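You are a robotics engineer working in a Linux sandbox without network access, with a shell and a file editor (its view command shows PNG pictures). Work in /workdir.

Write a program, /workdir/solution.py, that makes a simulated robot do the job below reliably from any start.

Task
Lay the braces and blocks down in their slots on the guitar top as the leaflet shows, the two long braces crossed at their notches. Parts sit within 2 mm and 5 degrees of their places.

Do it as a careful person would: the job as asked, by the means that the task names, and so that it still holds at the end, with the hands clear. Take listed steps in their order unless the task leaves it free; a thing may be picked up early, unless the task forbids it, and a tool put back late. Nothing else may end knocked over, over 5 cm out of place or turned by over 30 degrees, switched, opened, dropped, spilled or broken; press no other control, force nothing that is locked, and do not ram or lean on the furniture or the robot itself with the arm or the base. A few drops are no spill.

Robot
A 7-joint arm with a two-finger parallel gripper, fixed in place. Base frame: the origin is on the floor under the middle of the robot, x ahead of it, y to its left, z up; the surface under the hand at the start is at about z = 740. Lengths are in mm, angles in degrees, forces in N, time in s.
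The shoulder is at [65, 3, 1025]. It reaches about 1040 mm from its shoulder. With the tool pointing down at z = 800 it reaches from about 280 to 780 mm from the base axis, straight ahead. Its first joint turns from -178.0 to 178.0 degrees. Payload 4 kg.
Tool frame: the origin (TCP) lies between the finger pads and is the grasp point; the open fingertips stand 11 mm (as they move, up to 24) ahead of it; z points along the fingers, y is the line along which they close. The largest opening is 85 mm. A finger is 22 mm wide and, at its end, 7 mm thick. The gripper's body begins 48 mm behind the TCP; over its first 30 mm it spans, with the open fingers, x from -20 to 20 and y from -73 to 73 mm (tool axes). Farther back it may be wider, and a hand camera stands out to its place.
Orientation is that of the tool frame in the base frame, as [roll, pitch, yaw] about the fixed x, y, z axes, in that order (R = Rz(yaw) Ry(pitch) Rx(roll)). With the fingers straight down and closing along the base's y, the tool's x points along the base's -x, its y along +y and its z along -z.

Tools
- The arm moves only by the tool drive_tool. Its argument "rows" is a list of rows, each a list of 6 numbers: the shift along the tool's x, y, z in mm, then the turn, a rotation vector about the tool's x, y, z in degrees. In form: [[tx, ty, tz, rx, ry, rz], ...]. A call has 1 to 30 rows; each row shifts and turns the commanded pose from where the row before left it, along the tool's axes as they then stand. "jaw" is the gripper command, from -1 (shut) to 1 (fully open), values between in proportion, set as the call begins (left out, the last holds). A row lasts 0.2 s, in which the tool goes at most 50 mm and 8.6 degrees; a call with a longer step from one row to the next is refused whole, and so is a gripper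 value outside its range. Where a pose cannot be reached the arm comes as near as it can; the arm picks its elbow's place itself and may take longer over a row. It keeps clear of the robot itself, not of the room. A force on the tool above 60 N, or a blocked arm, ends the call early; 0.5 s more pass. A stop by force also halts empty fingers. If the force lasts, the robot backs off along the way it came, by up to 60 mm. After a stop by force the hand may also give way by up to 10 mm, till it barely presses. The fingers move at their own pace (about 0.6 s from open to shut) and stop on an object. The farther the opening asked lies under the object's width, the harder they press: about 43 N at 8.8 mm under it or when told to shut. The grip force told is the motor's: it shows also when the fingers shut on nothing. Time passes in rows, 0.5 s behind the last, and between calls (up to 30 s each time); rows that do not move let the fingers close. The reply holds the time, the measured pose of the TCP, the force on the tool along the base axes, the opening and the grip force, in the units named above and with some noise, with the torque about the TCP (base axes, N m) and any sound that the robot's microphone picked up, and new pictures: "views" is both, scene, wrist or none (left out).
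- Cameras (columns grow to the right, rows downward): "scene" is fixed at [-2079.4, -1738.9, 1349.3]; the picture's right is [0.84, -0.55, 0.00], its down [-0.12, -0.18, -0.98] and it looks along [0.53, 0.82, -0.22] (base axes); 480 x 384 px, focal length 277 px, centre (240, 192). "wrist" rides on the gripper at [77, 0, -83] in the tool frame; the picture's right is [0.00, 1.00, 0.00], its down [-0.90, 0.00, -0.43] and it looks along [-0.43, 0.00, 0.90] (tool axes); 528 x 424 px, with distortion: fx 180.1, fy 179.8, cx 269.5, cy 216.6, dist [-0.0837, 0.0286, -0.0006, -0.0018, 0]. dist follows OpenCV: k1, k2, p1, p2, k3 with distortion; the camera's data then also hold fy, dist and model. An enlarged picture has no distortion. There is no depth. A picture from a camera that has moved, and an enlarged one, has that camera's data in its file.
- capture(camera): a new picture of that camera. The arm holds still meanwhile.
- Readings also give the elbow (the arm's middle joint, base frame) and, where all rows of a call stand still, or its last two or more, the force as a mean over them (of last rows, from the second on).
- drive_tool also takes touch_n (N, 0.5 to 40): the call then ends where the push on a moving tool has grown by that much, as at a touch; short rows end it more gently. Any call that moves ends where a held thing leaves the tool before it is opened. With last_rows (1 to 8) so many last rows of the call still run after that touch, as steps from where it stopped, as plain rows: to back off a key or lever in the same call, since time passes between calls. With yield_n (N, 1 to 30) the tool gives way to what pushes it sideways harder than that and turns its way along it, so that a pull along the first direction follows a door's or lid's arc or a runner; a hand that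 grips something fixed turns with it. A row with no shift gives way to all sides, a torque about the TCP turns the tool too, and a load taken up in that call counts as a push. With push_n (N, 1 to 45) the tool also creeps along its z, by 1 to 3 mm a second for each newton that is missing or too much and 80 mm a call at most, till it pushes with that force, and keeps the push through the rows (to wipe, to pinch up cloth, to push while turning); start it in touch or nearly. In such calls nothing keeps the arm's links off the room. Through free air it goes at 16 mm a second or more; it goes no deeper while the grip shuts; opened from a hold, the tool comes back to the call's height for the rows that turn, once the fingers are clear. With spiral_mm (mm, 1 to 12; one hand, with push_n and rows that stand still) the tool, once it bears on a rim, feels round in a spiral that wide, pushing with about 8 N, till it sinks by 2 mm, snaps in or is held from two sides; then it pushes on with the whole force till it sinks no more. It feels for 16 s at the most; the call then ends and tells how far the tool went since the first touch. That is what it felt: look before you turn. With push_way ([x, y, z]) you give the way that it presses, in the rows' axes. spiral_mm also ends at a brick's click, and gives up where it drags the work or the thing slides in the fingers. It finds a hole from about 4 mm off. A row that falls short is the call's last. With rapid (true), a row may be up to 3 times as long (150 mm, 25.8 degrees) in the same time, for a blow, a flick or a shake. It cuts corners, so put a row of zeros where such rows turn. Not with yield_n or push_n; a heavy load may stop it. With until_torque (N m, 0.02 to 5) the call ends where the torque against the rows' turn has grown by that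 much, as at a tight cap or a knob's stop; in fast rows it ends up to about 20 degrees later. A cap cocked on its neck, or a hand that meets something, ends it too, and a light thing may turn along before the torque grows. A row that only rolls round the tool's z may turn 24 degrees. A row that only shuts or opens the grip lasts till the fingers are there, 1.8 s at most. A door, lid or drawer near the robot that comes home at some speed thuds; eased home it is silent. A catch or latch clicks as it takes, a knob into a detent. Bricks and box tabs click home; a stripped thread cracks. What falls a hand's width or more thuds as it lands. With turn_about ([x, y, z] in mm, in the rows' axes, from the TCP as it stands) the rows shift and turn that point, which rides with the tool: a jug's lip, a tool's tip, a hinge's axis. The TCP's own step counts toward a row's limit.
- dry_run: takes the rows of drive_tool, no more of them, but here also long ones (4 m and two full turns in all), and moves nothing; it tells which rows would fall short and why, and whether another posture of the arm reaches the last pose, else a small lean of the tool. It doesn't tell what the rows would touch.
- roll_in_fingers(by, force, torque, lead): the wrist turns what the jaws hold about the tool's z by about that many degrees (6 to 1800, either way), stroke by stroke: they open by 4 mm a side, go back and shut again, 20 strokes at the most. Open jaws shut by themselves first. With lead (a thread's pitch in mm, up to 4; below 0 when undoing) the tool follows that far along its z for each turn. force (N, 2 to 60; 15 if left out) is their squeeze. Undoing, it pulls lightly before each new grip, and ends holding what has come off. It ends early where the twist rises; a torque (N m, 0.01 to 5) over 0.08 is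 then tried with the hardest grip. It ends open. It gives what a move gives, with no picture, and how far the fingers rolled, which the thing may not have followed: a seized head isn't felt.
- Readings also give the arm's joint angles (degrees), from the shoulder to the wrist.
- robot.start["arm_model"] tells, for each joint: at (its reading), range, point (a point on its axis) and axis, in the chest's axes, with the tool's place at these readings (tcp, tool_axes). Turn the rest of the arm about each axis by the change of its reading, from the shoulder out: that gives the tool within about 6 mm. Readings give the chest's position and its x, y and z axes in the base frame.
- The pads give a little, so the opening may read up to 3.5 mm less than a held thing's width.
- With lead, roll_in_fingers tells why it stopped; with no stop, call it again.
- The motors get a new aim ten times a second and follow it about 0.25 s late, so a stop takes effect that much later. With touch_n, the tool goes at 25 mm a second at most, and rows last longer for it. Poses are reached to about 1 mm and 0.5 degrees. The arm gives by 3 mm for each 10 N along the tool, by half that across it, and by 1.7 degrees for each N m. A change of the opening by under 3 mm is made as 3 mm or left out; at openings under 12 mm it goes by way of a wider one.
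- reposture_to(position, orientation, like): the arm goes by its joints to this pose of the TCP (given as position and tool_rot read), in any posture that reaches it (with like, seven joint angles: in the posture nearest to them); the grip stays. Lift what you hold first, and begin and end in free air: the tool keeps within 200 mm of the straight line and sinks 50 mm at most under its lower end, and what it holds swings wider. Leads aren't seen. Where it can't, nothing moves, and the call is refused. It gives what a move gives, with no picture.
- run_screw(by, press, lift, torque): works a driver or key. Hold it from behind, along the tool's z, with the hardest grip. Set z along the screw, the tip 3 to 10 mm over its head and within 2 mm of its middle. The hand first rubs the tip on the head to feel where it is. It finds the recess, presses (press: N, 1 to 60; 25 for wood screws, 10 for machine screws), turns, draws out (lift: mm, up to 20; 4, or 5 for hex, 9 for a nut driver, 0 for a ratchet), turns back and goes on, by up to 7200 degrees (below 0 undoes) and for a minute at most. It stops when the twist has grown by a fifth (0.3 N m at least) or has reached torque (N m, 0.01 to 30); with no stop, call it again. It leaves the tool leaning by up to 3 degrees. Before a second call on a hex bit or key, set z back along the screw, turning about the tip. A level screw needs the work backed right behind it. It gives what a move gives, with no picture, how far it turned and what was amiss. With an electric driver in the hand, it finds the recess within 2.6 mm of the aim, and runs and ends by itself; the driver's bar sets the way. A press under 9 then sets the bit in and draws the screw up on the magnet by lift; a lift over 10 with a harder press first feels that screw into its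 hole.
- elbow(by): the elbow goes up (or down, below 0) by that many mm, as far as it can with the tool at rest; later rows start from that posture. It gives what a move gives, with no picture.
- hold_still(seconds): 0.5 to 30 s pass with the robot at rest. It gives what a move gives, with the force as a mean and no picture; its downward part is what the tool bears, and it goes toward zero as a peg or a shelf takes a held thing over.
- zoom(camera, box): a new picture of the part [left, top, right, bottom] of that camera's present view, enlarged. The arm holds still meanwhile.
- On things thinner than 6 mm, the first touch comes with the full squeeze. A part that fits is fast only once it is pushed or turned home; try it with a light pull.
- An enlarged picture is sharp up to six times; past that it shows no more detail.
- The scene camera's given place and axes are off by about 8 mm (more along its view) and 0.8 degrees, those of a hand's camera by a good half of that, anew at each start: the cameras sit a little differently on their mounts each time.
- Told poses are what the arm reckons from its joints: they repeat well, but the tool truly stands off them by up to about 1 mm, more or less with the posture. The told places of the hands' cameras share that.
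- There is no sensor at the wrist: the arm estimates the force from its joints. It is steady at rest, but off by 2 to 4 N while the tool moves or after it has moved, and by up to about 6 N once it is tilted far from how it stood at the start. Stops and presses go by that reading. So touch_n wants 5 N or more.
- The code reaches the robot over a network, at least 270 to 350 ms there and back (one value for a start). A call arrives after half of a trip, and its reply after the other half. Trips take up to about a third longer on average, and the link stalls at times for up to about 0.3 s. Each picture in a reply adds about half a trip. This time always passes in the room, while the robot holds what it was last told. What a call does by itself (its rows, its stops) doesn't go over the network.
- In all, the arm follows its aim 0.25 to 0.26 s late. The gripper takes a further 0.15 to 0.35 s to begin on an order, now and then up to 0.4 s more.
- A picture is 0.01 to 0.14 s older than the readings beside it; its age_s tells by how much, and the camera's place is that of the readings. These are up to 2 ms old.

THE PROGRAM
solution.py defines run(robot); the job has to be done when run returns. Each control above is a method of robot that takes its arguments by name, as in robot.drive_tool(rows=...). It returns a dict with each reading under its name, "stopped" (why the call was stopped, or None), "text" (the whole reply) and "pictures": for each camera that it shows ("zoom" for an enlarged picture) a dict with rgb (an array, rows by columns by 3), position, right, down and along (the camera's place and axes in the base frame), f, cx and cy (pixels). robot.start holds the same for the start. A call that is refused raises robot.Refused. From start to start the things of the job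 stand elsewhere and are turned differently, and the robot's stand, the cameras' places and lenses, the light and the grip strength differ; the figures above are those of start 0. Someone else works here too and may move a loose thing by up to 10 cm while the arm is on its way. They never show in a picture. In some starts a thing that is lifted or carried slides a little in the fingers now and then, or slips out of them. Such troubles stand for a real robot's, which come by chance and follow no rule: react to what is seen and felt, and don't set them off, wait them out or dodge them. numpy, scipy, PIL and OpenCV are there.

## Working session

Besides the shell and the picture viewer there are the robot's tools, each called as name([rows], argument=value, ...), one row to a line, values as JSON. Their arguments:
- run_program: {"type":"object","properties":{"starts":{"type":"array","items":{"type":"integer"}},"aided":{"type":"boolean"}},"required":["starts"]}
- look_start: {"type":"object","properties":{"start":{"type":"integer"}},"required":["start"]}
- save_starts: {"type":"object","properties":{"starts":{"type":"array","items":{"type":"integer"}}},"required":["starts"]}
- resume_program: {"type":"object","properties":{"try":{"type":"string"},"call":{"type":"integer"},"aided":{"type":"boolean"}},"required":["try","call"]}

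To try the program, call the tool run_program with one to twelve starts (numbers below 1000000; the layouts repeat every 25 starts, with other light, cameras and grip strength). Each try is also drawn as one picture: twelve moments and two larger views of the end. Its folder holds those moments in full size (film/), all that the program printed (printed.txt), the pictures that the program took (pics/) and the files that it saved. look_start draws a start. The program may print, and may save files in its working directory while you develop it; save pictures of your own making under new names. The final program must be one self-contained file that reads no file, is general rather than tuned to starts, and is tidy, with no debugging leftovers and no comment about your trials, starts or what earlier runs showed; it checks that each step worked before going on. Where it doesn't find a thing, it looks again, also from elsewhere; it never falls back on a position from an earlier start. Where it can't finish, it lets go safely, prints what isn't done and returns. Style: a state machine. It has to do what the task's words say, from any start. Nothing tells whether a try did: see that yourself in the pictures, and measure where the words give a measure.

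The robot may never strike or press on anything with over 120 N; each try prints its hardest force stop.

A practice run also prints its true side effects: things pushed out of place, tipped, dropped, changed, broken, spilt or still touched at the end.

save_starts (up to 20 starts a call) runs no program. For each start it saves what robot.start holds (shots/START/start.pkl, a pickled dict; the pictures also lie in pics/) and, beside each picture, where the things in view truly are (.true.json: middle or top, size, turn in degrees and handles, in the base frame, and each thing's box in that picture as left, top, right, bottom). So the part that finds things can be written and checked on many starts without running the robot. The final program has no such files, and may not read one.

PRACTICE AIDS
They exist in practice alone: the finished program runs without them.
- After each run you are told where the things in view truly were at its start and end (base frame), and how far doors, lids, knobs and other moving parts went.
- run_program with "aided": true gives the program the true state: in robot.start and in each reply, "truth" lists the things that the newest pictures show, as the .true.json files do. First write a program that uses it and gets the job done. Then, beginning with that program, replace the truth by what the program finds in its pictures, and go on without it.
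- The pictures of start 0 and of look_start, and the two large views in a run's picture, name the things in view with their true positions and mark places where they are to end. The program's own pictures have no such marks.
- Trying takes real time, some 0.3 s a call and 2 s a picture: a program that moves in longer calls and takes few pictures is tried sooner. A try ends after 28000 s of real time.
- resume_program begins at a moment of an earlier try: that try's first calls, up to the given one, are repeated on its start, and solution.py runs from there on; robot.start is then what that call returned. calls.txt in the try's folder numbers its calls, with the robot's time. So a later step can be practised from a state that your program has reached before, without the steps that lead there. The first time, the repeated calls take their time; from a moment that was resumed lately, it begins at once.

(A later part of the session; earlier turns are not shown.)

View /workdir/pics/m0.png

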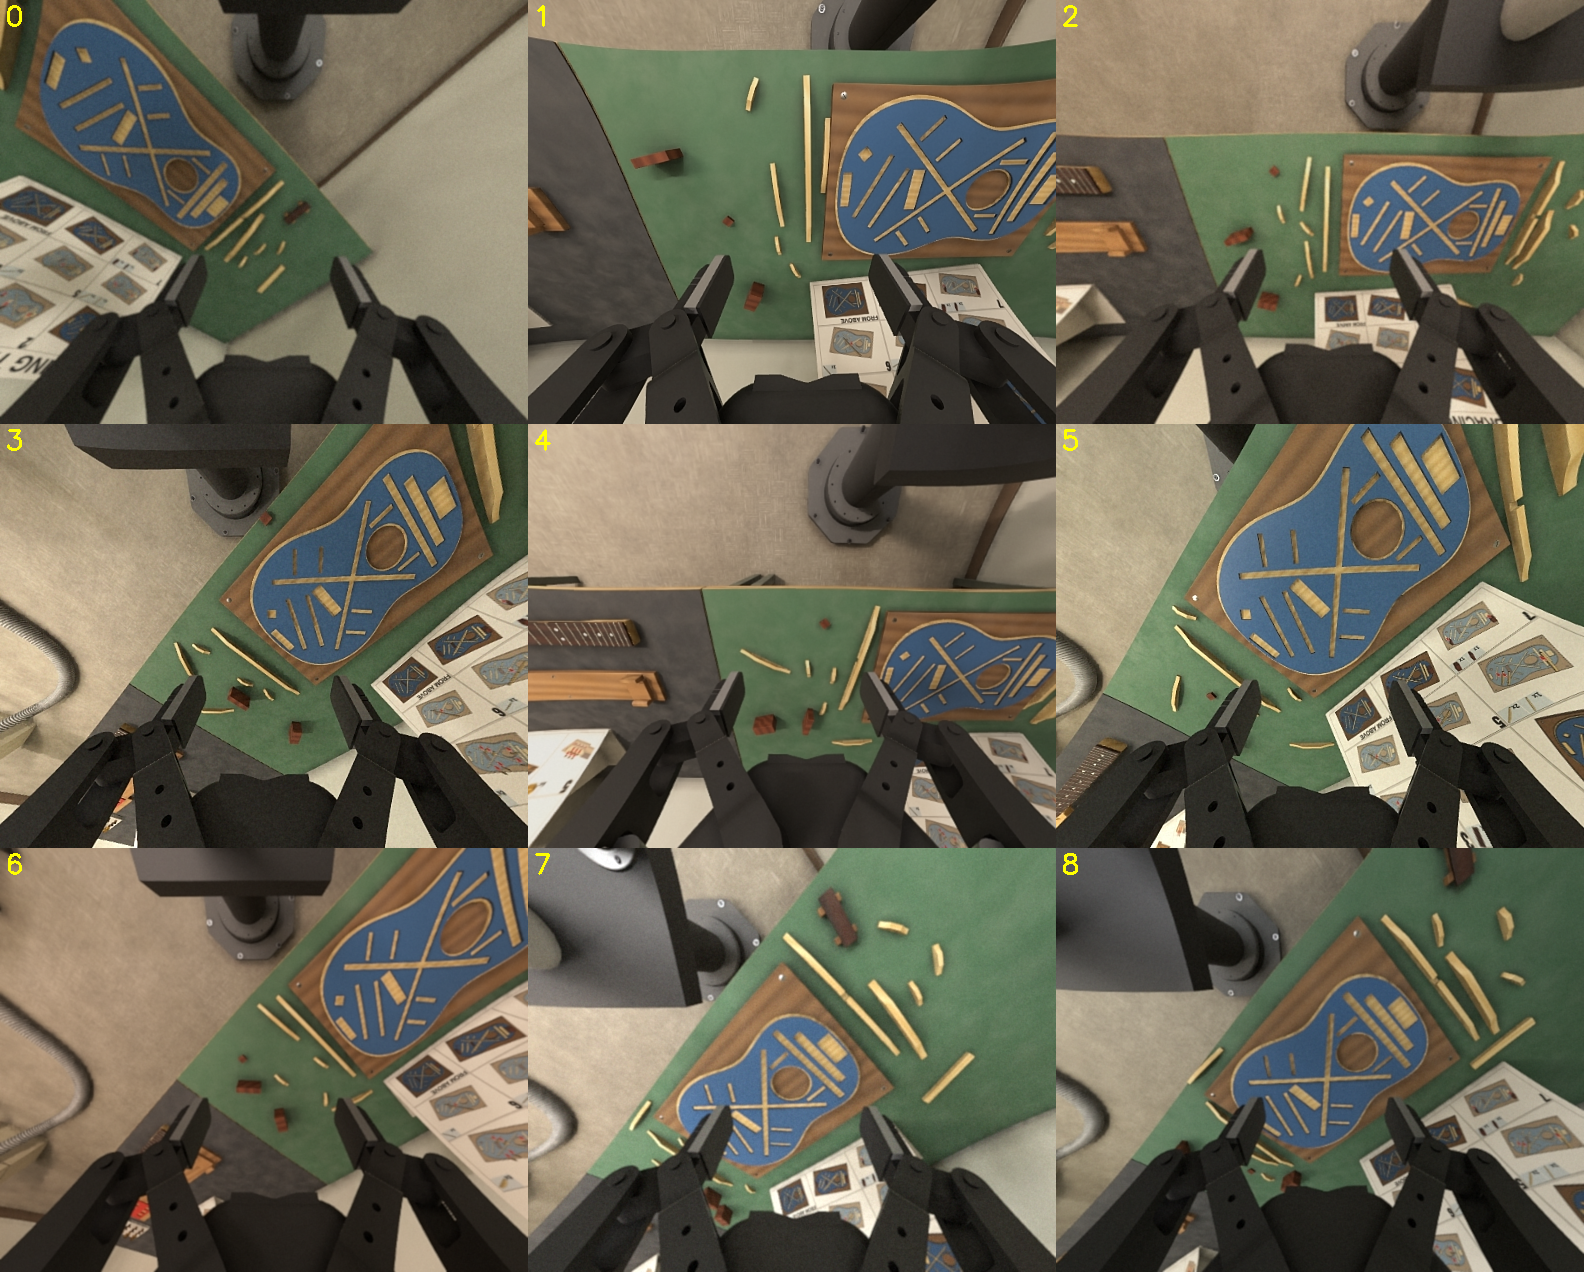

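```bash
cd /workdir; tail -n +191 all.txt | cut -c1-110
```

```text
    short brace [654.0, 89.0, 745.0] [46.0, 7.0, 11.0] 55.0 0 [740.0, 751.0] r=660 
    short brace [607.0, 149.0, 745.0] [46.0, 7.0, 11.0] 49.0 0 [740.0, 751.0] r=625 
    short brace [174.0, 657.0, 745.0] [46.0, 7.0, 11.0] 47.0 0 [740.0, 751.0] r=680 
    short brace [708.0, 249.0, 745.0] [46.0, 7.0, 11.0] 15.0 0 [740.0, 751.0] r=751 
    short brace [356.0, 754.0, 745.0] [46.0, 7.0, 11.0] 66.0 0 [740.0, 751.0] r=834 
    neck block [735.0, 14.0, 760.0] [55.0, 28.0, 40.0] 36.0 0 [740.0, 780.0] r=735 
    tail block [762.0, 104.0, 760.0] [62.0, 15.0, 40.0] 88.0 0 [740.0, 780.0] r=769 
    square cleat [490.0, 105.0, 743.0] [17.0, 17.0, 7.0] -139.0 0 [740.0, 747.0] r=501 
    bracing leaflet [640.0, 628.0, 873.0] [420.0, 193.0, 265.0] -53.0 0 [740.0, 1005.0] r=897 
--- 14 [474.9, -257.4, 1029.8] [180.0, 0.0, 179.9] [-13.0, 26.9, 30.8, 77.4, -13.6, 79.4, -136.5]
    long lower brace [451.0, 360.0, 748.0] [290.0, 9.0, 16.0] 0.0 0 [740.0, 756.0] r=577 
    long upper brace [470.0, -195.0, 748.0] [290.0, 9.0, 16.0] -2.0 0 [740.0, 756.0] r=509 
    thick brace [502.0, 389.0, 749.0] [190.0, 12.0, 17.0] 0.0 0 [740.0, 757.0] r=635 
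    tone bar [355.0, -392.0, 747.0] [125.0, 8.0, 13.0] 65.0 0 [740.0, 753.0] r=529 
    tone bar [607.0, -416.0, 747.0] [125.0, 8.0, 13.0] 16.0 0 [740.0, 753.0] r=736 
    short brace [389.0, -242.0, 745.0] [46.0, 7.0, 11.0] 32.0 0 [740.0, 751.0] r=458 
    short brace [489.0, -250.0, 745.0] [46.0, 7.0, 11.0] 11.0 0 [740.0, 751.0] r=549 
    short brace [554.0, -241.0, 745.0] [46.0, 7.0, 11.0] 1.0 0 [740.0, 751.0] r=604 
    neck block [566.0, -307.0, 760.0] [55.0, 28.0, 40.0] 9.0 0 [740.0, 780.0] r=644 
    tail block [490.0, -306.0, 760.0] [62.0, 15.0, 40.0] 3.0 0 [740.0, 780.0] r=578 
    square cleat [423.0, -309.0, 743.0] [17.0, 17.0, 7.0] -82.0 0 [740.0, 747.0] r=524 
    bracing leaflet [768.0, -17.0, 873.0] [420.0, 193.0, 265.0] -93.0 0 [740.0, 1005.0] r=768 
--- 15 [436.7, -34.2, 1056.7] [179.9, 0.1, -179.9] [118.1, -42.5, 78.1, 95.2, 41.5, 94.0, 139.7]
    long lower brace [171.0, 582.0, 748.0] [290.0, 9.0, 16.0] 47.0 0 [740.0, 756.0] r=607 
    long upper brace [509.0, 200.0, 748.0] [290.0, 9.0, 16.0] 45.0 0 [740.0, 756.0] r=547 
    tone bar [654.0, 29.0, 747.0] [125.0, 8.0, 13.0] 70.0 0 [740.0, 753.0] r=655 
    tone bar [623.0, 236.0, 747.0] [125.0, 8.0, 13.0] -144.0 0 [740.0, 753.0] r=666 
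    short brace [532.0, 45.0, 745.0] [46.0, 7.0, 11.0] 54.0 0 [740.0, 751.0] r=534 
    short brace [639.0, 146.0, 745.0] [46.0, 7.0, 11.0] 73.0 0 [740.0, 751.0] r=655 
    short brace [671.0, 349.0, 745.0] [46.0, 7.0, 11.0] 43.0 0 [740.0, 751.0] r=756 
    neck block [720.0, 115.0, 760.0] [55.0, 28.0, 40.0] 161.0 0 [740.0, 780.0] r=729 
    tail block [525.0, 151.0, 760.0] [62.0, 15.0, 40.0] 34.0 0 [740.0, 780.0] r=546 
    square cleat [707.0, 244.0, 743.0] [17.0, 17.0, 7.0] -17.0 0 [740.0, 747.0] r=748 
--- 16 [314.9, 330.1, 982.8] [-180.0, 0.0, 180.0] [47.4, 18.5, -6.4, 96.4, 2.3, 65.2, 125.6]
    long lower brace [166.0, 531.0, 748.0] [290.0, 9.0, 16.0] 43.0 0 [740.0, 756.0] r=556 
    long upper brace [538.0, 121.0, 748.0] [290.0, 9.0, 16.0] 45.0 0 [740.0, 756.0] r=551 
    thick brace [176.0, 601.0, 749.0] [190.0, 12.0, 17.0] 42.0 0 [740.0, 757.0] r=626 
    tone bar [636.0, -32.0, 747.0] [125.0, 8.0, 13.0] -140.0 0 [740.0, 753.0] r=637 
    short brace [498.0, 18.0, 745.0] [46.0, 7.0, 11.0] 69.0 0 [740.0, 751.0] r=498 
    short brace [570.0, 41.0, 745.0] [46.0, 7.0, 11.0] 39.0 0 [740.0, 751.0] r=571 
    short brace [151.0, 636.0, 745.0] [46.0, 7.0, 11.0] 51.0 0 [740.0, 751.0] r=654 
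    short brace [287.0, 723.0, 745.0] [46.0, 7.0, 11.0] 19.0 0 [740.0, 751.0] r=778 
    flat strip [55.0, 672.0, 744.0] [130.0, 16.0, 8.0] -71.0 0 [740.0, 748.0] r=674 
    neck block [761.0, 299.0, 760.0] [55.0, 28.0, 40.0] 179.0 0 [740.0, 780.0] r=818 
    tail block [607.0, 147.0, 760.0] [62.0, 15.0, 40.0] 40.0 0 [740.0, 780.0] r=625 
    bridge plate [51.0, 488.0, 752.0] [74.0, 22.0, 4.0] 38.0 0 [750.0, 754.0] r=491 
    square cleat [618.0, 262.0, 743.0] [17.0, 17.0, 7.0] -56.0 0 [740.0, 747.0] r=671 
    plate rest [51.0, 488.0, 745.0] [55.0, 34.0, 10.0] 38.0 0 [740.0, 750.0] r=491 
    bracing leaflet [551.0, 614.0, 873.0] [420.0, 193.0, 265.0] -44.0 0 [740.0, 1005.0] r=825 
--- 17 [457.4, -49.5, 1078.4] [180.0, 0.1, 179.9] [120.4, -43.8, 78.6, 88.1, 43.4, 99.2, 142.5]
    long lower brace [435.0, 311.0, 748.0] [290.0, 9.0, 16.0] 1.0 0 [740.0, 756.0] r=535 
    long upper brace [434.0, -237.0, 748.0] [290.0, 9.0, 16.0] 0.0 0 [740.0, 756.0] r=494 
    thick brace [496.0, 355.0, 749.0] [190.0, 12.0, 17.0] 0.0 0 [740.0, 757.0] r=610 
    tone bar [465.0, -285.0, 747.0] [125.0, 8.0, 13.0] 178.0 0 [740.0, 753.0] r=545 
    tone bar [748.0, -314.0, 747.0] [125.0, 8.0, 13.0] 32.0 0 [740.0, 753.0] r=811 
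    short brace [383.0, -332.0, 745.0] [46.0, 7.0, 11.0] -10.0 0 [740.0, 751.0] r=507 
    short brace [427.0, 412.0, 745.0] [46.0, 7.0, 11.0] -15.0 0 [740.0, 751.0] r=593 
    short brace [594.0, -281.0, 745.0] [46.0, 7.0, 11.0] -22.0 0 [740.0, 751.0] r=657 
    short brace [509.0, 398.0, 745.0] [46.0, 7.0, 11.0] 25.0 0 [740.0, 751.0] r=646 
    short brace [677.0, -216.0, 745.0] [46.0, 7.0, 11.0] -6.0 0 [740.0, 751.0] r=711 
    short brace [605.0, 402.0, 745.0] [46.0, 7.0, 11.0] 35.0 0 [740.0, 751.0] r=726 
    flat strip [528.0, 489.0, 744.0] [130.0, 16.0, 8.0] 148.0 0 [740.0, 748.0] r=720 
    neck block [550.0, -380.0, 760.0] [55.0, 28.0, 40.0] -164.0 0 [740.0, 780.0] r=669 
    tail block [458.0, -388.0, 760.0] [62.0, 15.0, 40.0] -103.0 0 [740.0, 780.0] r=600 
    bridge plate [325.0, 385.0, 752.0] [74.0, 22.0, 4.0] -11.0 0 [750.0, 754.0] r=504 
    square cleat [332.0, -312.0, 743.0] [17.0, 17.0, 7.0] -68.0 0 [740.0, 747.0] r=456 
--- 18 [542.0, 42.0, 999.9] [180.0, 0.0, 180.0] [-25.5, 35.6, -53.6, 80.2, 28.5, 78.3, 151.5]
    long lower brace [435.0, 247.0, 748.0] [290.0, 9.0, 16.0] 1.0 0 [740.0, 756.0] r=500 
    long upper brace [422.0, -293.0, 748.0] [290.0, 9.0, 16.0] 12.0 0 [740.0, 756.0] r=514 
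    thick brace [506.0, 284.0, 749.0] [190.0, 12.0, 17.0] 0.0 0 [740.0, 757.0] r=580 
    tone bar [558.0, -418.0, 747.0] [125.0, 8.0, 13.0] 12.0 0 [740.0, 753.0] r=697 
    tone bar [726.0, -249.0, 747.0] [125.0, 8.0, 13.0] 143.0 0 [740.0, 753.0] r=768 
    short brace [364.0, -393.0, 745.0] [46.0, 7.0, 11.0] 19.0 0 [740.0, 751.0] r=536 
    short brace [435.0, 366.0, 745.0] [46.0, 7.0, 11.0] 20.0 0 [740.0, 751.0] r=568 
    short brace [438.0, -375.0, 745.0] [46.0, 7.0, 11.0] -2.0 0 [740.0, 751.0] r=577 
    short brace [542.0, 363.0, 745.0] [46.0, 7.0, 11.0] 10.0 0 [740.0, 751.0] r=652 
    short brace [649.0, -366.0, 745.0] [46.0, 7.0, 11.0] -31.0 0 [740.0, 751.0] r=745 
    short brace [682.0, 300.0, 745.0] [46.0, 7.0, 11.0] -15.0 0 [740.0, 751.0] r=745 
    flat strip [617.0, 428.0, 744.0] [130.0, 16.0, 8.0] -67.0 0 [740.0, 748.0] r=751 
    neck block [593.0, -530.0, 760.0] [55.0, 28.0, 40.0] 45.0 0 [740.0, 780.0] r=795 
    tail block [409.0, -509.0, 760.0] [62.0, 15.0, 40.0] 4.0 0 [740.0, 780.0] r=653 
    bridge plate [328.0, 325.0, 752.0] [74.0, 22.0, 4.0] -6.0 0 [750.0, 754.0] r=462 
    square cleat [442.0, -416.0, 743.0] [17.0, 17.0, 7.0] -72.0 0 [740.0, 747.0] r=607 
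--- 19 [432.3, 175.8, 1083.6] [-180.0, 0.0, 180.0] [-6.3, 18.8, -44.4, 82.5, 13.2, 84.0, 142.1]
    long lower brace [202.0, 626.0, 748.0] [290.0, 9.0, 16.0] 41.0 0 [740.0, 756.0] r=658 
    long upper brace [610.0, 239.0, 748.0] [290.0, 9.0, 16.0] 54.0 0 [740.0, 756.0] r=655 
    thick brace [187.0, 673.0, 749.0] [190.0, 12.0, 17.0] 45.0 0 [740.0, 757.0] r=698 
    tone bar [576.0, 27.0, 747.0] [125.0, 8.0, 13.0] 69.0 0 [740.0, 753.0] r=577 
    tone bar [611.0, 454.0, 747.0] [125.0, 8.0, 13.0] -50.0 0 [740.0, 753.0] r=761 
    short brace [557.0, 79.0, 745.0] [46.0, 7.0, 11.0] 42.0 0 [740.0, 751.0] r=563 
    short brace [488.0, 187.0, 745.0] [46.0, 7.0, 11.0] 40.0 0 [740.0, 751.0] r=523 
    short brace [671.0, 206.0, 745.0] [46.0, 7.0, 11.0] 46.0 0 [740.0, 751.0] r=702 
    neck block [733.0, 192.0, 760.0] [55.0, 28.0, 40.0] 139.0 0 [740.0, 780.0] r=758 
    tail block [644.0, 130.0, 760.0] [62.0, 15.0, 40.0] 41.0 0 [740.0, 780.0] r=657 
    square cleat [714.0, 94.0, 743.0] [17.0, 17.0, 7.0] 48.0 0 [740.0, 747.0] r=720 
--- 20 [408.9, 99.9, 1089.5] [180.0, 0.0, -180.0] [-40.5, 26.1, -84.9, 89.4, 26.0, 88.3, 135.4]
    long lower brace [580.0, 390.0, 748.0] [290.0, 9.0, 16.0] -4.0 0 [740.0, 756.0] r=699 
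    long upper brace [523.0, -115.0, 748.0] [290.0, 9.0, 16.0] -2.0 0 [740.0, 756.0] r=535 
    thick brace [641.0, 431.0, 749.0] [190.0, 12.0, 17.0] -1.0 0 [740.0, 757.0] r=772 
    tone bar [829.0, -156.0, 747.0] [125.0, 8.0, 13.0] -54.0 0 [740.0, 753.0] r=844 
    tone bar [515.0, -328.0, 747.0] [125.0, 8.0, 13.0] -169.0 0 [740.0, 753.0] r=611 
    short brace [443.0, -177.0, 745.0] [46.0, 7.0, 11.0] 18.0 0 [740.0, 751.0] r=477 
    short brace [465.0, 520.0, 745.0] [46.0, 7.0, 11.0] -32.0 0 [740.0, 751.0] r=698 
    short brace [584.0, -178.0, 745.0] [46.0, 7.0, 11.0] 23.0 0 [740.0, 751.0] r=611 
    short brace [604.0, 512.0, 745.0] [46.0, 7.0, 11.0] 22.0 0 [740.0, 751.0] r=792 
    short brace [657.0, -230.0, 745.0] [46.0, 7.0, 11.0] 21.0 0 [740.0, 751.0] r=696 
    short brace [682.0, 475.0, 745.0] [46.0, 7.0, 11.0] -26.0 0 [740.0, 751.0] r=831 
    flat strip [661.0, 577.0, 744.0] [130.0, 16.0, 8.0] 22.0 0 [740.0, 748.0] r=877 
    neck block [627.0, -380.0, 760.0] [55.0, 28.0, 40.0] 29.0 0 [740.0, 780.0] r=733 
    tail block [590.0, -258.0, 760.0] [62.0, 15.0, 40.0] -40.0 0 [740.0, 780.0] r=644 
    bridge plate [405.0, 454.0, 752.0] [74.0, 22.0, 4.0] 0.0 0 [750.0, 754.0] r=608 
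    square cleat [499.0, -251.0, 743.0] [17.0, 17.0, 7.0] -120.0 0 [740.0, 747.0] r=559 
--- 21 [472.9, 149.6, 1003.8] [-180.0, 0.1, 179.9] [-11.9, 27.2, -48.2, 88.8, 20.9, 73.3, 140.8]
    long lower brace [530.0, 337.0, 748.0] [290.0, 9.0, 16.0] -2.0 0 [740.0, 756.0] r=628 
    long upper brace [496.0, -168.0, 748.0] [290.0, 9.0, 16.0] -1.0 0 [740.0, 756.0] r=524 
    thick brace [548.0, 373.0, 749.0] [190.0, 12.0, 17.0] 3.0 0 [740.0, 757.0] r=663 
    tone bar [370.0, -273.0, 747.0] [125.0, 8.0, 13.0] -112.0 0 [740.0, 753.0] r=460 
    tone bar [674.0, -386.0, 747.0] [125.0, 8.0, 13.0] 136.0 0 [740.0, 753.0] r=777 
    short brace [454.0, -215.0, 745.0] [46.0, 7.0, 11.0] 22.0 0 [740.0, 751.0] r=502 
    short brace [342.0, 368.0, 745.0] [46.0, 7.0, 11.0] -27.0 0 [740.0, 751.0] r=502 
    short brace [442.0, -263.0, 745.0] [46.0, 7.0, 11.0] -34.0 0 [740.0, 751.0] r=514 
    short brace [567.0, 456.0, 745.0] [46.0, 7.0, 11.0] 4.0 0 [740.0, 751.0] r=728 
    short brace [644.0, -209.0, 745.0] [46.0, 7.0, 11.0] 3.0 0 [740.0, 751.0] r=677 
    flat strip [621.0, 575.0, 744.0] [130.0, 16.0, 8.0] 13.0 0 [740.0, 748.0] r=846 
    neck block [710.0, -285.0, 760.0] [55.0, 28.0, 40.0] 18.0 0 [740.0, 780.0] r=765 
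    tail block [602.0, -307.0, 760.0] [62.0, 15.0, 40.0] -172.0 0 [740.0, 780.0] r=676 
    bridge plate [367.0, 423.0, 752.0] [74.0, 22.0, 4.0] 26.0 0 [750.0, 754.0] r=560 
    square cleat [475.0, -306.0, 743.0] [17.0, 17.0, 7.0] -51.0 0 [740.0, 747.0] r=565 
    plate rest [367.0, 423.0, 745.0] [55.0, 34.0, 10.0] 26.0 0 [740.0, 750.0] r=560 
--- 22 [477.1, -260.6, 1018.3] [180.0, 0.0, 180.0] [-11.5, 28.1, 33.8, 78.3, -15.6, 78.1, -134.7]
    long lower brace [556.0, 287.0, 748.0] [290.0, 9.0, 16.0] 0.0 0 [740.0, 756.0] r=626 
    long upper brace [477.0, -245.0, 748.0] [290.0, 9.0, 16.0] -7.0 0 [740.0, 756.0] r=536 
    thick brace [577.0, 347.0, 749.0] [190.0, 12.0, 17.0] -3.0 0 [740.0, 757.0] r=673 
    tone bar [372.0, -195.0, 747.0] [125.0, 8.0, 13.0] -2.0 0 [740.0, 753.0] r=420 
    tone bar [400.0, -481.0, 747.0] [125.0, 8.0, 13.0] 9.0 0 [740.0, 753.0] r=626 
    short brace [422.0, -301.0, 745.0] [46.0, 7.0, 11.0] 10.0 0 [740.0, 751.0] r=518 
    short brace [466.0, -341.0, 745.0] [46.0, 7.0, 11.0] -8.0 0 [740.0, 751.0] r=577 
    short brace [684.0, -341.0, 745.0] [46.0, 7.0, 11.0] -14.0 0 [740.0, 751.0] r=764 
    short brace [635.0, 415.0, 745.0] [46.0, 7.0, 11.0] 35.0 0 [740.0, 751.0] r=759 
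    neck block [751.0, -399.0, 760.0] [55.0, 28.0, 40.0] -147.0 0 [740.0, 780.0] r=850 
    tail block [512.0, -446.0, 760.0] [62.0, 15.0, 40.0] -67.0 0 [740.0, 780.0] r=679 
    square cleat [636.0, -366.0, 743.0] [17.0, 17.0, 7.0] -2.0 0 [740.0, 747.0] r=734 
    bracing leaflet [826.0, -62.0, 873.0] [420.0, 193.0, 265.0] -78.0 0 [740.0, 1005.0] r=828 
--- 23 [491.8, -23.7, 1014.1] [-179.8, 0.1, -179.8] [45.4, 37.6, 84.3, 91.8, -37.5, 84.9, -138.6]
    long lower brace [263.0, 592.0, 748.0] [290.0, 9.0, 16.0] 45.0 0 [740.0, 756.0] r=648 
    long upper brace [627.0, 203.0, 748.0] [290.0, 9.0, 16.0] 46.0 0 [740.0, 756.0] r=659 
    tone bar [480.0, 75.0, 747.0] [125.0, 8.0, 13.0] 156.0 0 [740.0, 753.0] r=486 
    tone bar [820.0, 189.0, 747.0] [125.0, 8.0, 13.0] -124.0 0 [740.0, 753.0] r=841 
    short brace [653.0, 89.0, 745.0] [46.0, 7.0, 11.0] 25.0 0 [740.0, 751.0] r=659 
    short brace [669.0, 296.0, 745.0] [46.0, 7.0, 11.0] 44.0 0 [740.0, 751.0] r=732 
    neck block [751.0, 24.0, 760.0] [55.0, 28.0, 40.0] 59.0 0 [740.0, 780.0] r=751 
    tail block [659.0, 32.0, 760.0] [62.0, 15.0, 40.0] -126.0 0 [740.0, 780.0] r=660 
    square cleat [584.0, 35.0, 743.0] [17.0, 17.0, 7.0] 46.0 0 [740.0, 747.0] r=585 
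--- 24 [518.3, 163.9, 984.3] [180.0, 0.0, 180.0] [-7.7, 34.5, -46.7, 81.6, 25.3, 74.7, 139.4]
    long lower brace [177.0, 602.0, 748.0] [290.0, 9.0, 16.0] 43.0 0 [740.0, 756.0] r=627 
    long upper brace [539.0, 169.0, 748.0] [290.0, 9.0, 16.0] 51.0 0 [740.0, 756.0] r=565 
    thick brace [184.0, 681.0, 749.0] [190.0, 12.0, 17.0] 44.0 0 [740.0, 757.0] r=705 
    tone bar [596.0, 12.0, 747.0] [125.0, 8.0, 13.0] 90.0 0 [740.0, 753.0] r=596 
    tone bar [702.0, 412.0, 747.0] [125.0, 8.0, 13.0] -30.0 0 [740.0, 753.0] r=814 
    short brace [570.0, 79.0, 745.0] [46.0, 7.0, 11.0] 43.0 0 [740.0, 751.0] r=575 
    short brace [610.0, 176.0, 745.0] [46.0, 7.0, 11.0] 49.0 0 [740.0, 751.0] r=635 
    short brace [730.0, 307.0, 745.0] [46.0, 7.0, 11.0] 24.0 0 [740.0, 751.0] r=792 
    neck block [718.0, 119.0, 760.0] [55.0, 28.0, 40.0] 166.0 0 [740.0, 780.0] r=728 
    tail block [623.0, 133.0, 760.0] [62.0, 15.0, 40.0] 29.0 0 [740.0, 780.0] r=637 
    square cleat [728.0, 45.0, 743.0] [17.0, 17.0, 7.0] -18.0 0 [740.0, 747.0] r=729 
```

View /workdir/pics/m1.png

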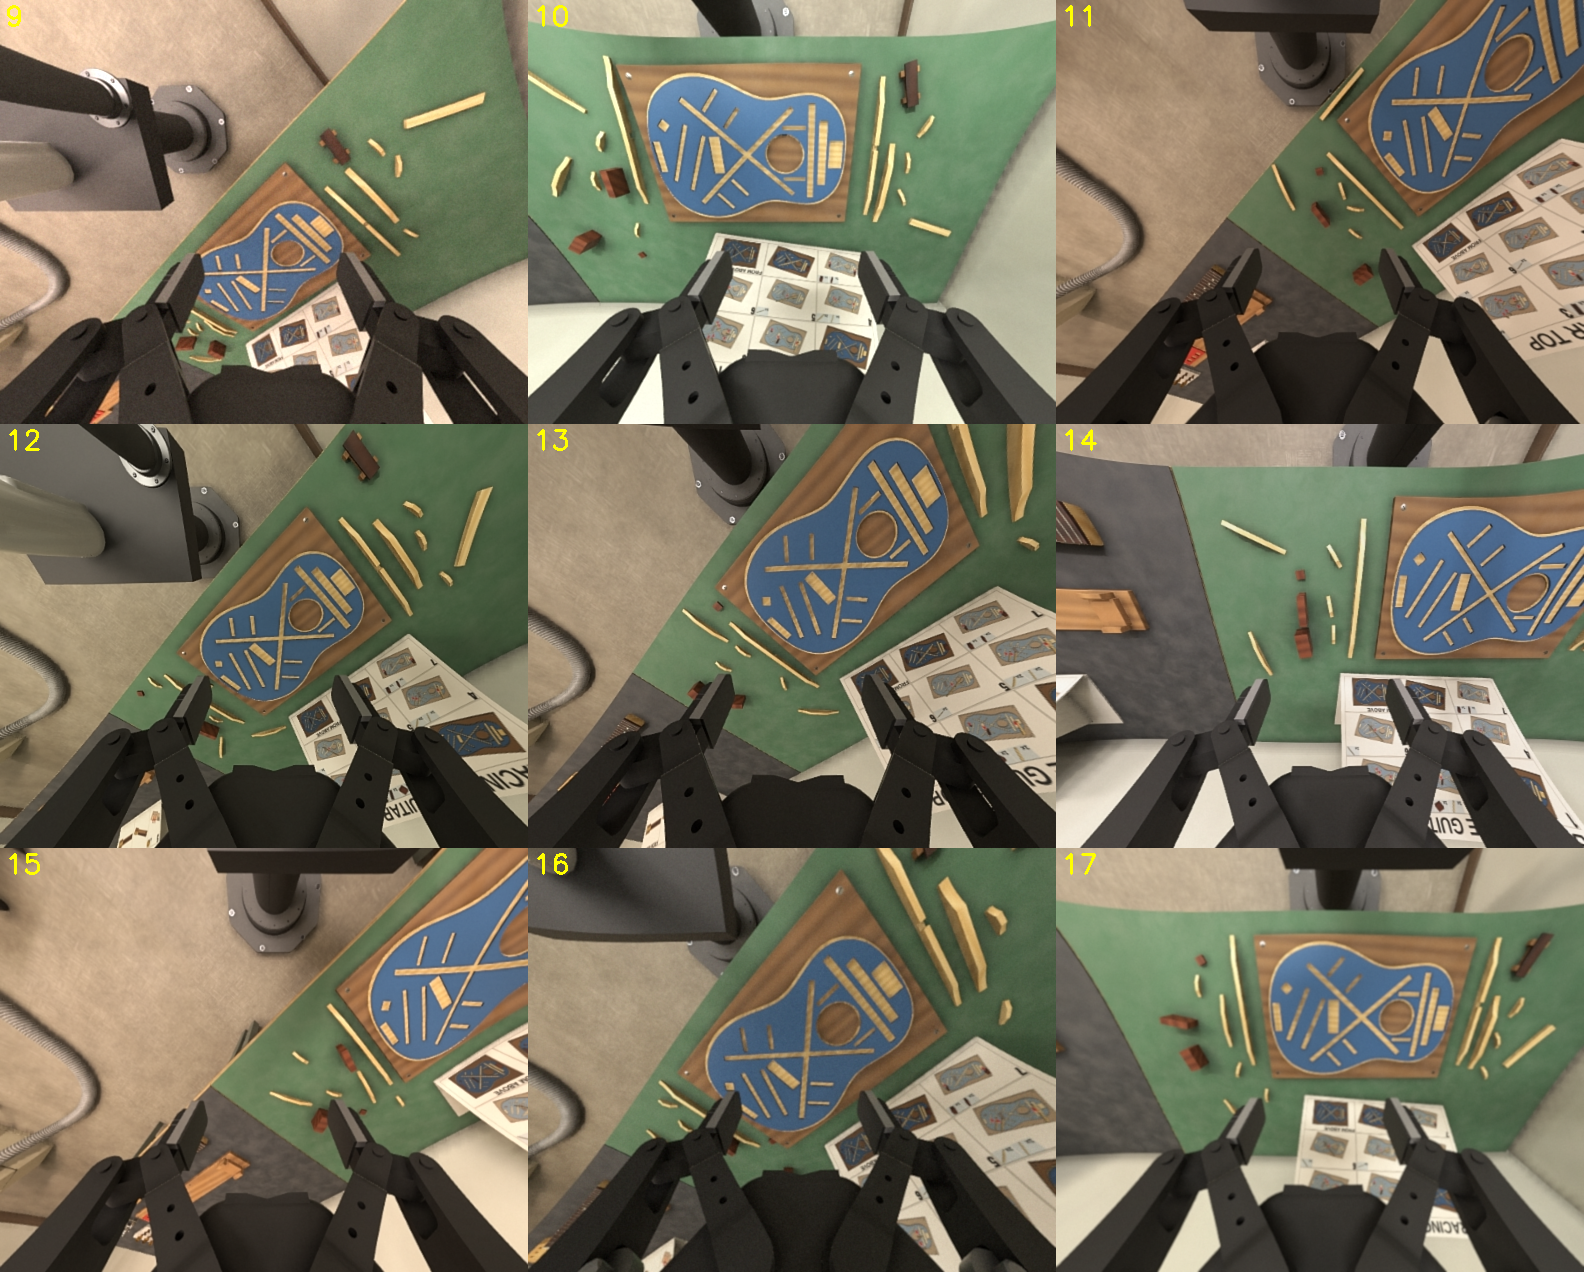

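View /workdir/pics/m2.png

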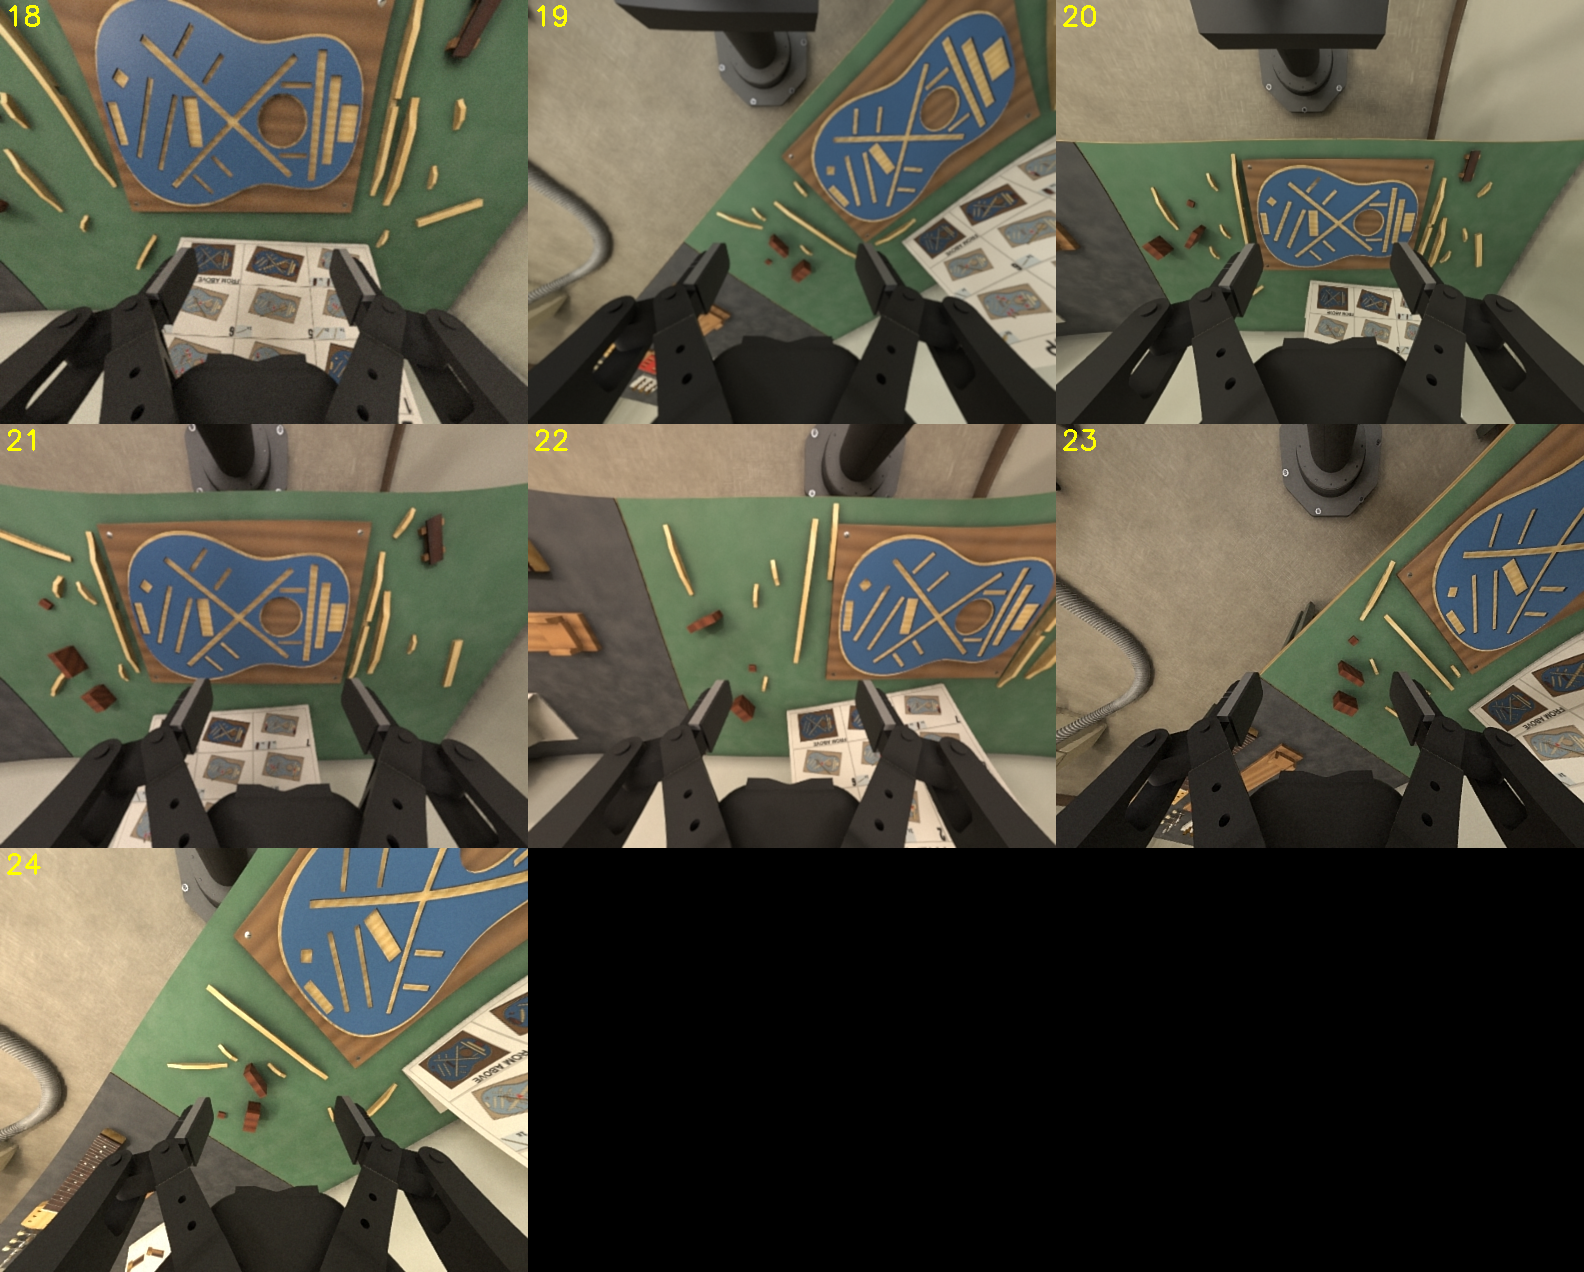

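```bash
mkdir -p /workdir/dev; cd /workdir; cat > dev/base.py <<'EOF'
import numpy as np, cv2, pickle
from scipy.spatial.transform import Rotation as Rot

def rot_of(rpy): return Rot.from_euler('xyz', rpy, degrees=True).as_matrix()
def down(yaw, pitch=0.0):
    """yaw: heading of the camera's look (tool -x). pitch>0 tips the fingers forward."""
    return (Rot.from_euler('z', yaw, degrees=True)*Rot.from_euler('y', -pitch, degrees=True)).as_matrix() @ np.diag([-1.,1,-1])

class Arm:
    def __init__(s, robot):
        s.r=robot; s.last=robot.start
        s.p=np.array(s.last['position'],float); s.R=rot_of(s.last['tool_rot']); s.n=0
    def rows(s,p,R,step=45,turn=8):
        p=np.array(p,float)
        rv=Rot.from_matrix(s.R.T@R).as_rotvec(degrees=True)
        n=int(max(1,np.ceil(np.linalg.norm(p-s.p)/step),np.ceil(np.linalg.norm(rv)/turn)))
        out=[];Rc=s.R.copy();d=(p-s.p)/n
        for i in range(n):
            out.append([float(v) for v in list(Rc.T@d)+list(rv/n)])
            Rc=Rc@Rot.from_rotvec(rv/n,degrees=True).as_matrix()
        return out
    def go(s,p,R,step=45,**k):
        rows=s.rows(p,R,step)
        for i in range(0,len(rows),30):
            s.last=s.r.drive_tool(rows=rows[i:i+30],**k)
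        s.p=np.array(p,float); s.R=R
        print('go',np.round(p,1),s.last['position'],s.last['tool_rot'],s.last['joint angles'],s.last['stopped'],s.last['force'])
        return s.last
    def save(s,name,rep):
        pickle.dump(dict(rep),open(name+'.pkl','wb'))
EOF
cat dev/base.py > solution.py; cat >> solution.py <<'EOF'
def run(robot):
    a=Arm(robot)
    r=a.go([560,20,1050],down(0,35),views='wrist'); a.save('leaf',r)
    print(r['text'])
    for i,b in enumerate([[130,30,400,247],[130,30,265,140],[265,30,400,140],[130,130,265,240],[265,130,400,240]]):
        z=robot.zoom(camera='wrist',box=b); a.save('z%d'%i,z)
    print(z['text']); print({k:(v if k!='rgb' else v.shape) for k,v in z['pictures']['zoom'].items()})
    r=a.go([540,20,1000],down(0,-20),views='wrist'); a.save('top',r)
    z=robot.zoom(camera='wrist',box=[130,80,400,300]); a.save('ztop',z)
    r=a.go([520,20,1100],down(0,10),views='wrist')
    r=a.go([520,20,1100],down(0,20),views='wrist')
EOF
```

```text
(no output)
```

run_program(starts=[17], aided=true)

```text
start 17: the program ran to its end; ended at 10 s after 10 calls; force stops 0; side effects: none; picture: runs/004_start17/film.png
truly, at the start (base frame, mm): long lower brace middle [435.0, 311.0, 748.0], turned 1.0 degrees; long upper brace middle [434.0, -237.0, 748.0], turned 0.0 degrees; thick brace middle [496.0, 355.0, 749.0], turned 0.0 degrees; tone bar middle [465.0, -285.0, 747.0], turned 178.0 degrees; tone bar middle [748.0, -314.0, 747.0], turned 32.0 degrees; short brace middle [383.0, -332.0, 745.0], turned -10.0 degrees; short brace middle [427.0, 412.0, 745.0], turned -15.0 degrees; short brace middle [594.0, -281.0, 745.0], turned -22.0 degrees; short brace middle [509.0, 398.0, 745.0], turned 25.0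 degrees; short brace middle [677.0, -216.0, 745.0], turned -6.0 degrees; short brace middle [605.0, 402.0, 745.0], turned 35.0 degrees; flat strip middle [528.0, 489.0, 744.0], turned 148.0 degrees; neck block middle [550.0, -380.0, 760.0], turned -164.0 degrees; tail block middle [458.0, -388.0, 760.0], turned -103.0 degrees; bridge plate middle [325.0, 385.0, 752.0], turned -11.0 degrees; square cleat middle [332.0, -312.0, 743.0], turned -68.0 degrees
truly, at the end (base frame, mm): long lower brace middle [435.0, 311.0, 748.0], turned 1.0 degrees; long upper brace middle [434.0, -237.0, 748.0], turned 0.0 degrees; thick brace middle [496.0, 355.0, 749.0], turned 0.0 degrees; tone bar middle [465.0, -285.0, 747.0], turned 178.0 degrees; tone bar middle [748.0, -314.0, 747.0], turned 32.0 degrees; short brace middle [383.0, -332.0, 745.0], turned -10.0 degrees; short brace middle [427.0, 412.0, 745.0], turned -15.0 degrees; short brace middle [594.0, -281.0, 745.0], turned -22.0 degrees; short brace middle [509.0, 398.0, 745.0], turned 25.0 degrees; short brace middle [677.0, -216.0, 745.0], turned -6.0 degrees; short brace middle [605.0, 402.0, 745.0], turned 35.0 degrees; flat strip middle [528.0, 489.0, 744.0], turned 148.0 degrees; neck block middle [550.0, -380.0, 760.0], turned -164.0 degrees; tail block middle [458.0, -388.0, 760.0], turned -103.0 degrees; bracing leaflet middle [792.0, 92.0, 873.0], turned -96.0 degrees
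go [ 560   20 1050] [559.4, 19.6, 1049.8] [-179.6, 34.9, -179.9] [118.4, -39.2, 78.2, 112.3, 70.1, 60.7, 117.5] None [-1.0, -2.2, 0.0]
time_s: 1.7
position: [559.4, 19.6, 1049.8]
tool_rot: [-179.6, 34.9, -179.9]
force: [-1.0, -2.2, 0.0]
ft_torque: [0.25, -0.3, 0.04]
opening: 85.3
gripper_force: 0.1
joint angles: [118.4, -39.2, 78.2, 112.3, 70.1, 60.7, 117.5]
elbow: [193.0, -224.9, 1355.1]
joints allow a turn about the tool's z of: [350.0, -60.0]
chest position: [0.1, -0.2, 1024.9]
chest axes: [[1.0, 0.0, 0.0], [0.0, 1.0, 0.0001], [0.0, -0.0001, 1.0]]
3.67 times; it has an f, cx and cy of its own
{'position': array([ 448.2,   20.2, 1074.1]), 'right': array([ 0.0012,  1.    , -0.0044]), 'down': array([0.492 , 0.0033, 0.8706]), 'along': array([ 0.8706, -0.0033, -0.492 ]), 'f': 660.3, 'cx': 19.1, 'cy': 335.1, 'age_s': 0.1, 'rgb': (425, 528, 3)}
go [ 540   20 1000] [539.6, 20.3, 1000.1] [179.9, -19.9, 180.0] [153.1, -58.6, 101.1, 60.2, 46.0, 113.3, 144.8] None [2.2, 0.6, 0.9]
go [ 520   20 1100] [519.6, 20.0, 1100.4] [-180.0, 9.9, 179.9] [130.8, -39.6, 83.3, 84.1, 46.5, 91.5, 138.3] None [-0.4, -0.6, -0.8]
go [ 520   20 1100] [519.5, 20.2, 1100.3] [-179.9, 19.7, 179.9] [121.7, -37.2, 76.3, 94.8, 50.3, 80.7, 133.7] None [-0.9, -0.2, 0.1]
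```

```bash
cd /workdir; ls -R runs/004_start17; cat runs/004_start17/calls.txt
```

```text
runs/004_start17:
calls.txt
film
film.png
leaf.pkl
pics
printed.txt
solution.py
top.pkl
z0.pkl
z1.pkl
z2.pkl
z3.pkl
z4.pkl
ztop.pkl

runs/004_start17/film:
00_0s.png
01_0s.png
02_0s.png
03_6s.png
04_6s.png
05_6s.png
06_6s.png
07_6s.png
08_6s.png
09_10s.png
10_10s.png
11_10s.png

runs/004_start17/pics:
000_scene.json
000_scene.png
000_wrist.json
000_wrist.png
001_wrist.json
001_wrist.png
002_zoom.json
002_zoom.png
003_zoom.json
003_zoom.png
004_zoom.json
004_zoom.png
005_zoom.json
005_zoom.png
006_zoom.json
006_zoom.png
007_wrist.json
007_wrist.png
009_zoom.json
009_zoom.png
010_wrist.json
010_wrist.png
011_wrist.json
011_wrist.png
1 1.7 s drive_tool
2 2.1 s zoom
3 2.6 s zoom
4 3.1 s zoom
5 3.6 s zoom
6 4.0 s zoom
7 6.4 s drive_tool
8 6.9 s zoom
9 8.7 s drive_tool
10 10.1 s drive_tool
```

View /workdir/runs/004_start17/film.png

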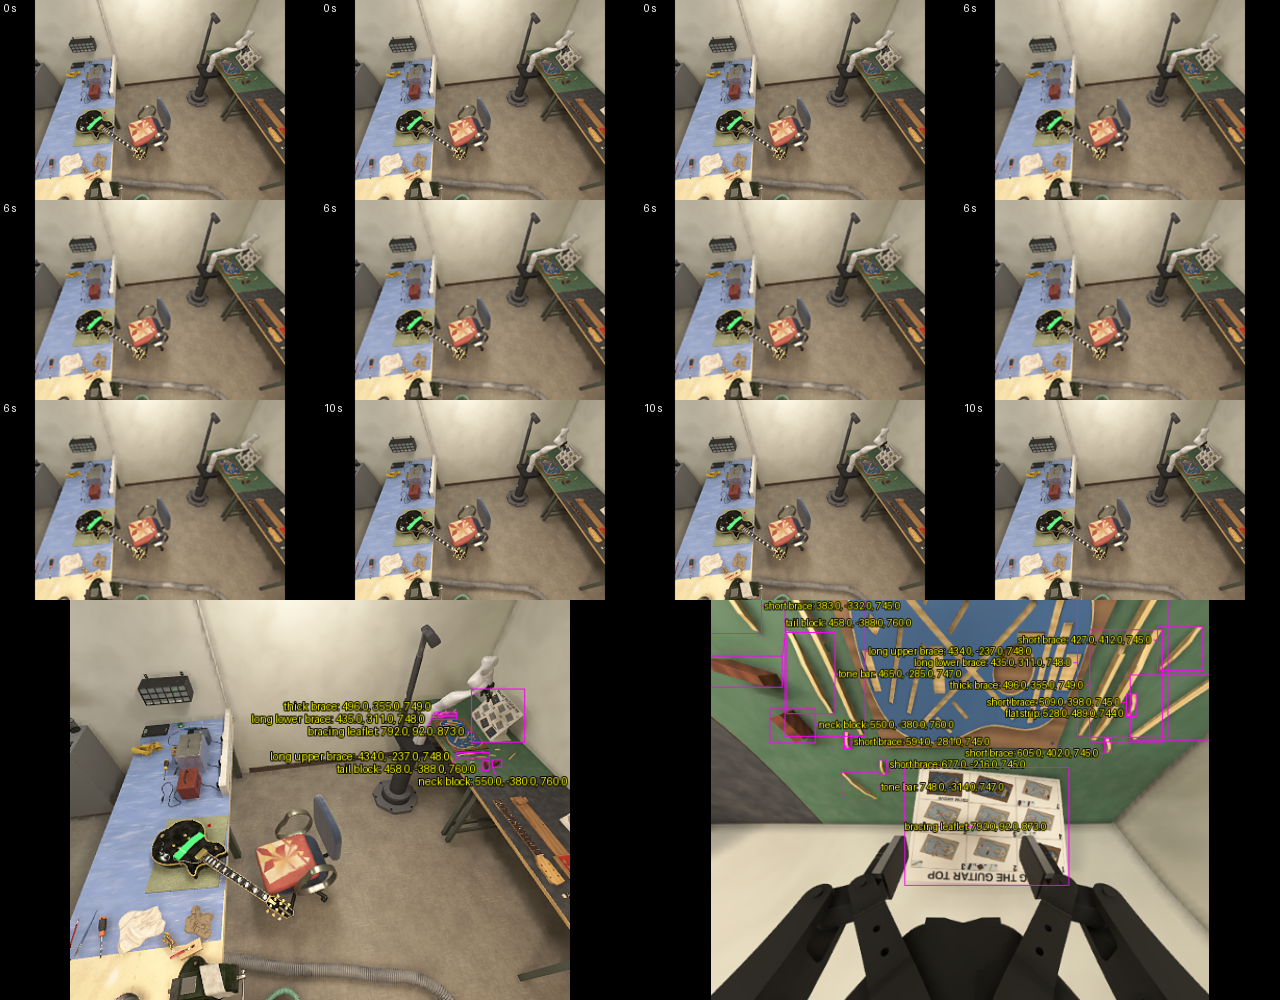

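```bash
cd /workdir; python3 -c "
import cv2,numpy as np
d='runs/004_start17/pics/'
L=lambda n:cv2.imread(d+n+'.png')[::-1,::-1]
ims=[cv2.resize(L(n),(792,636),interpolation=cv2.INTER_CUBIC) for n in ['006_zoom','005_zoom','004_zoom','003_zoom']]
cv2.imwrite('pics/leaf.png',np.vstack([np.hstack(ims[:2]),np.hstack(ims[2:])]))
"
```

```text
(no output)
```

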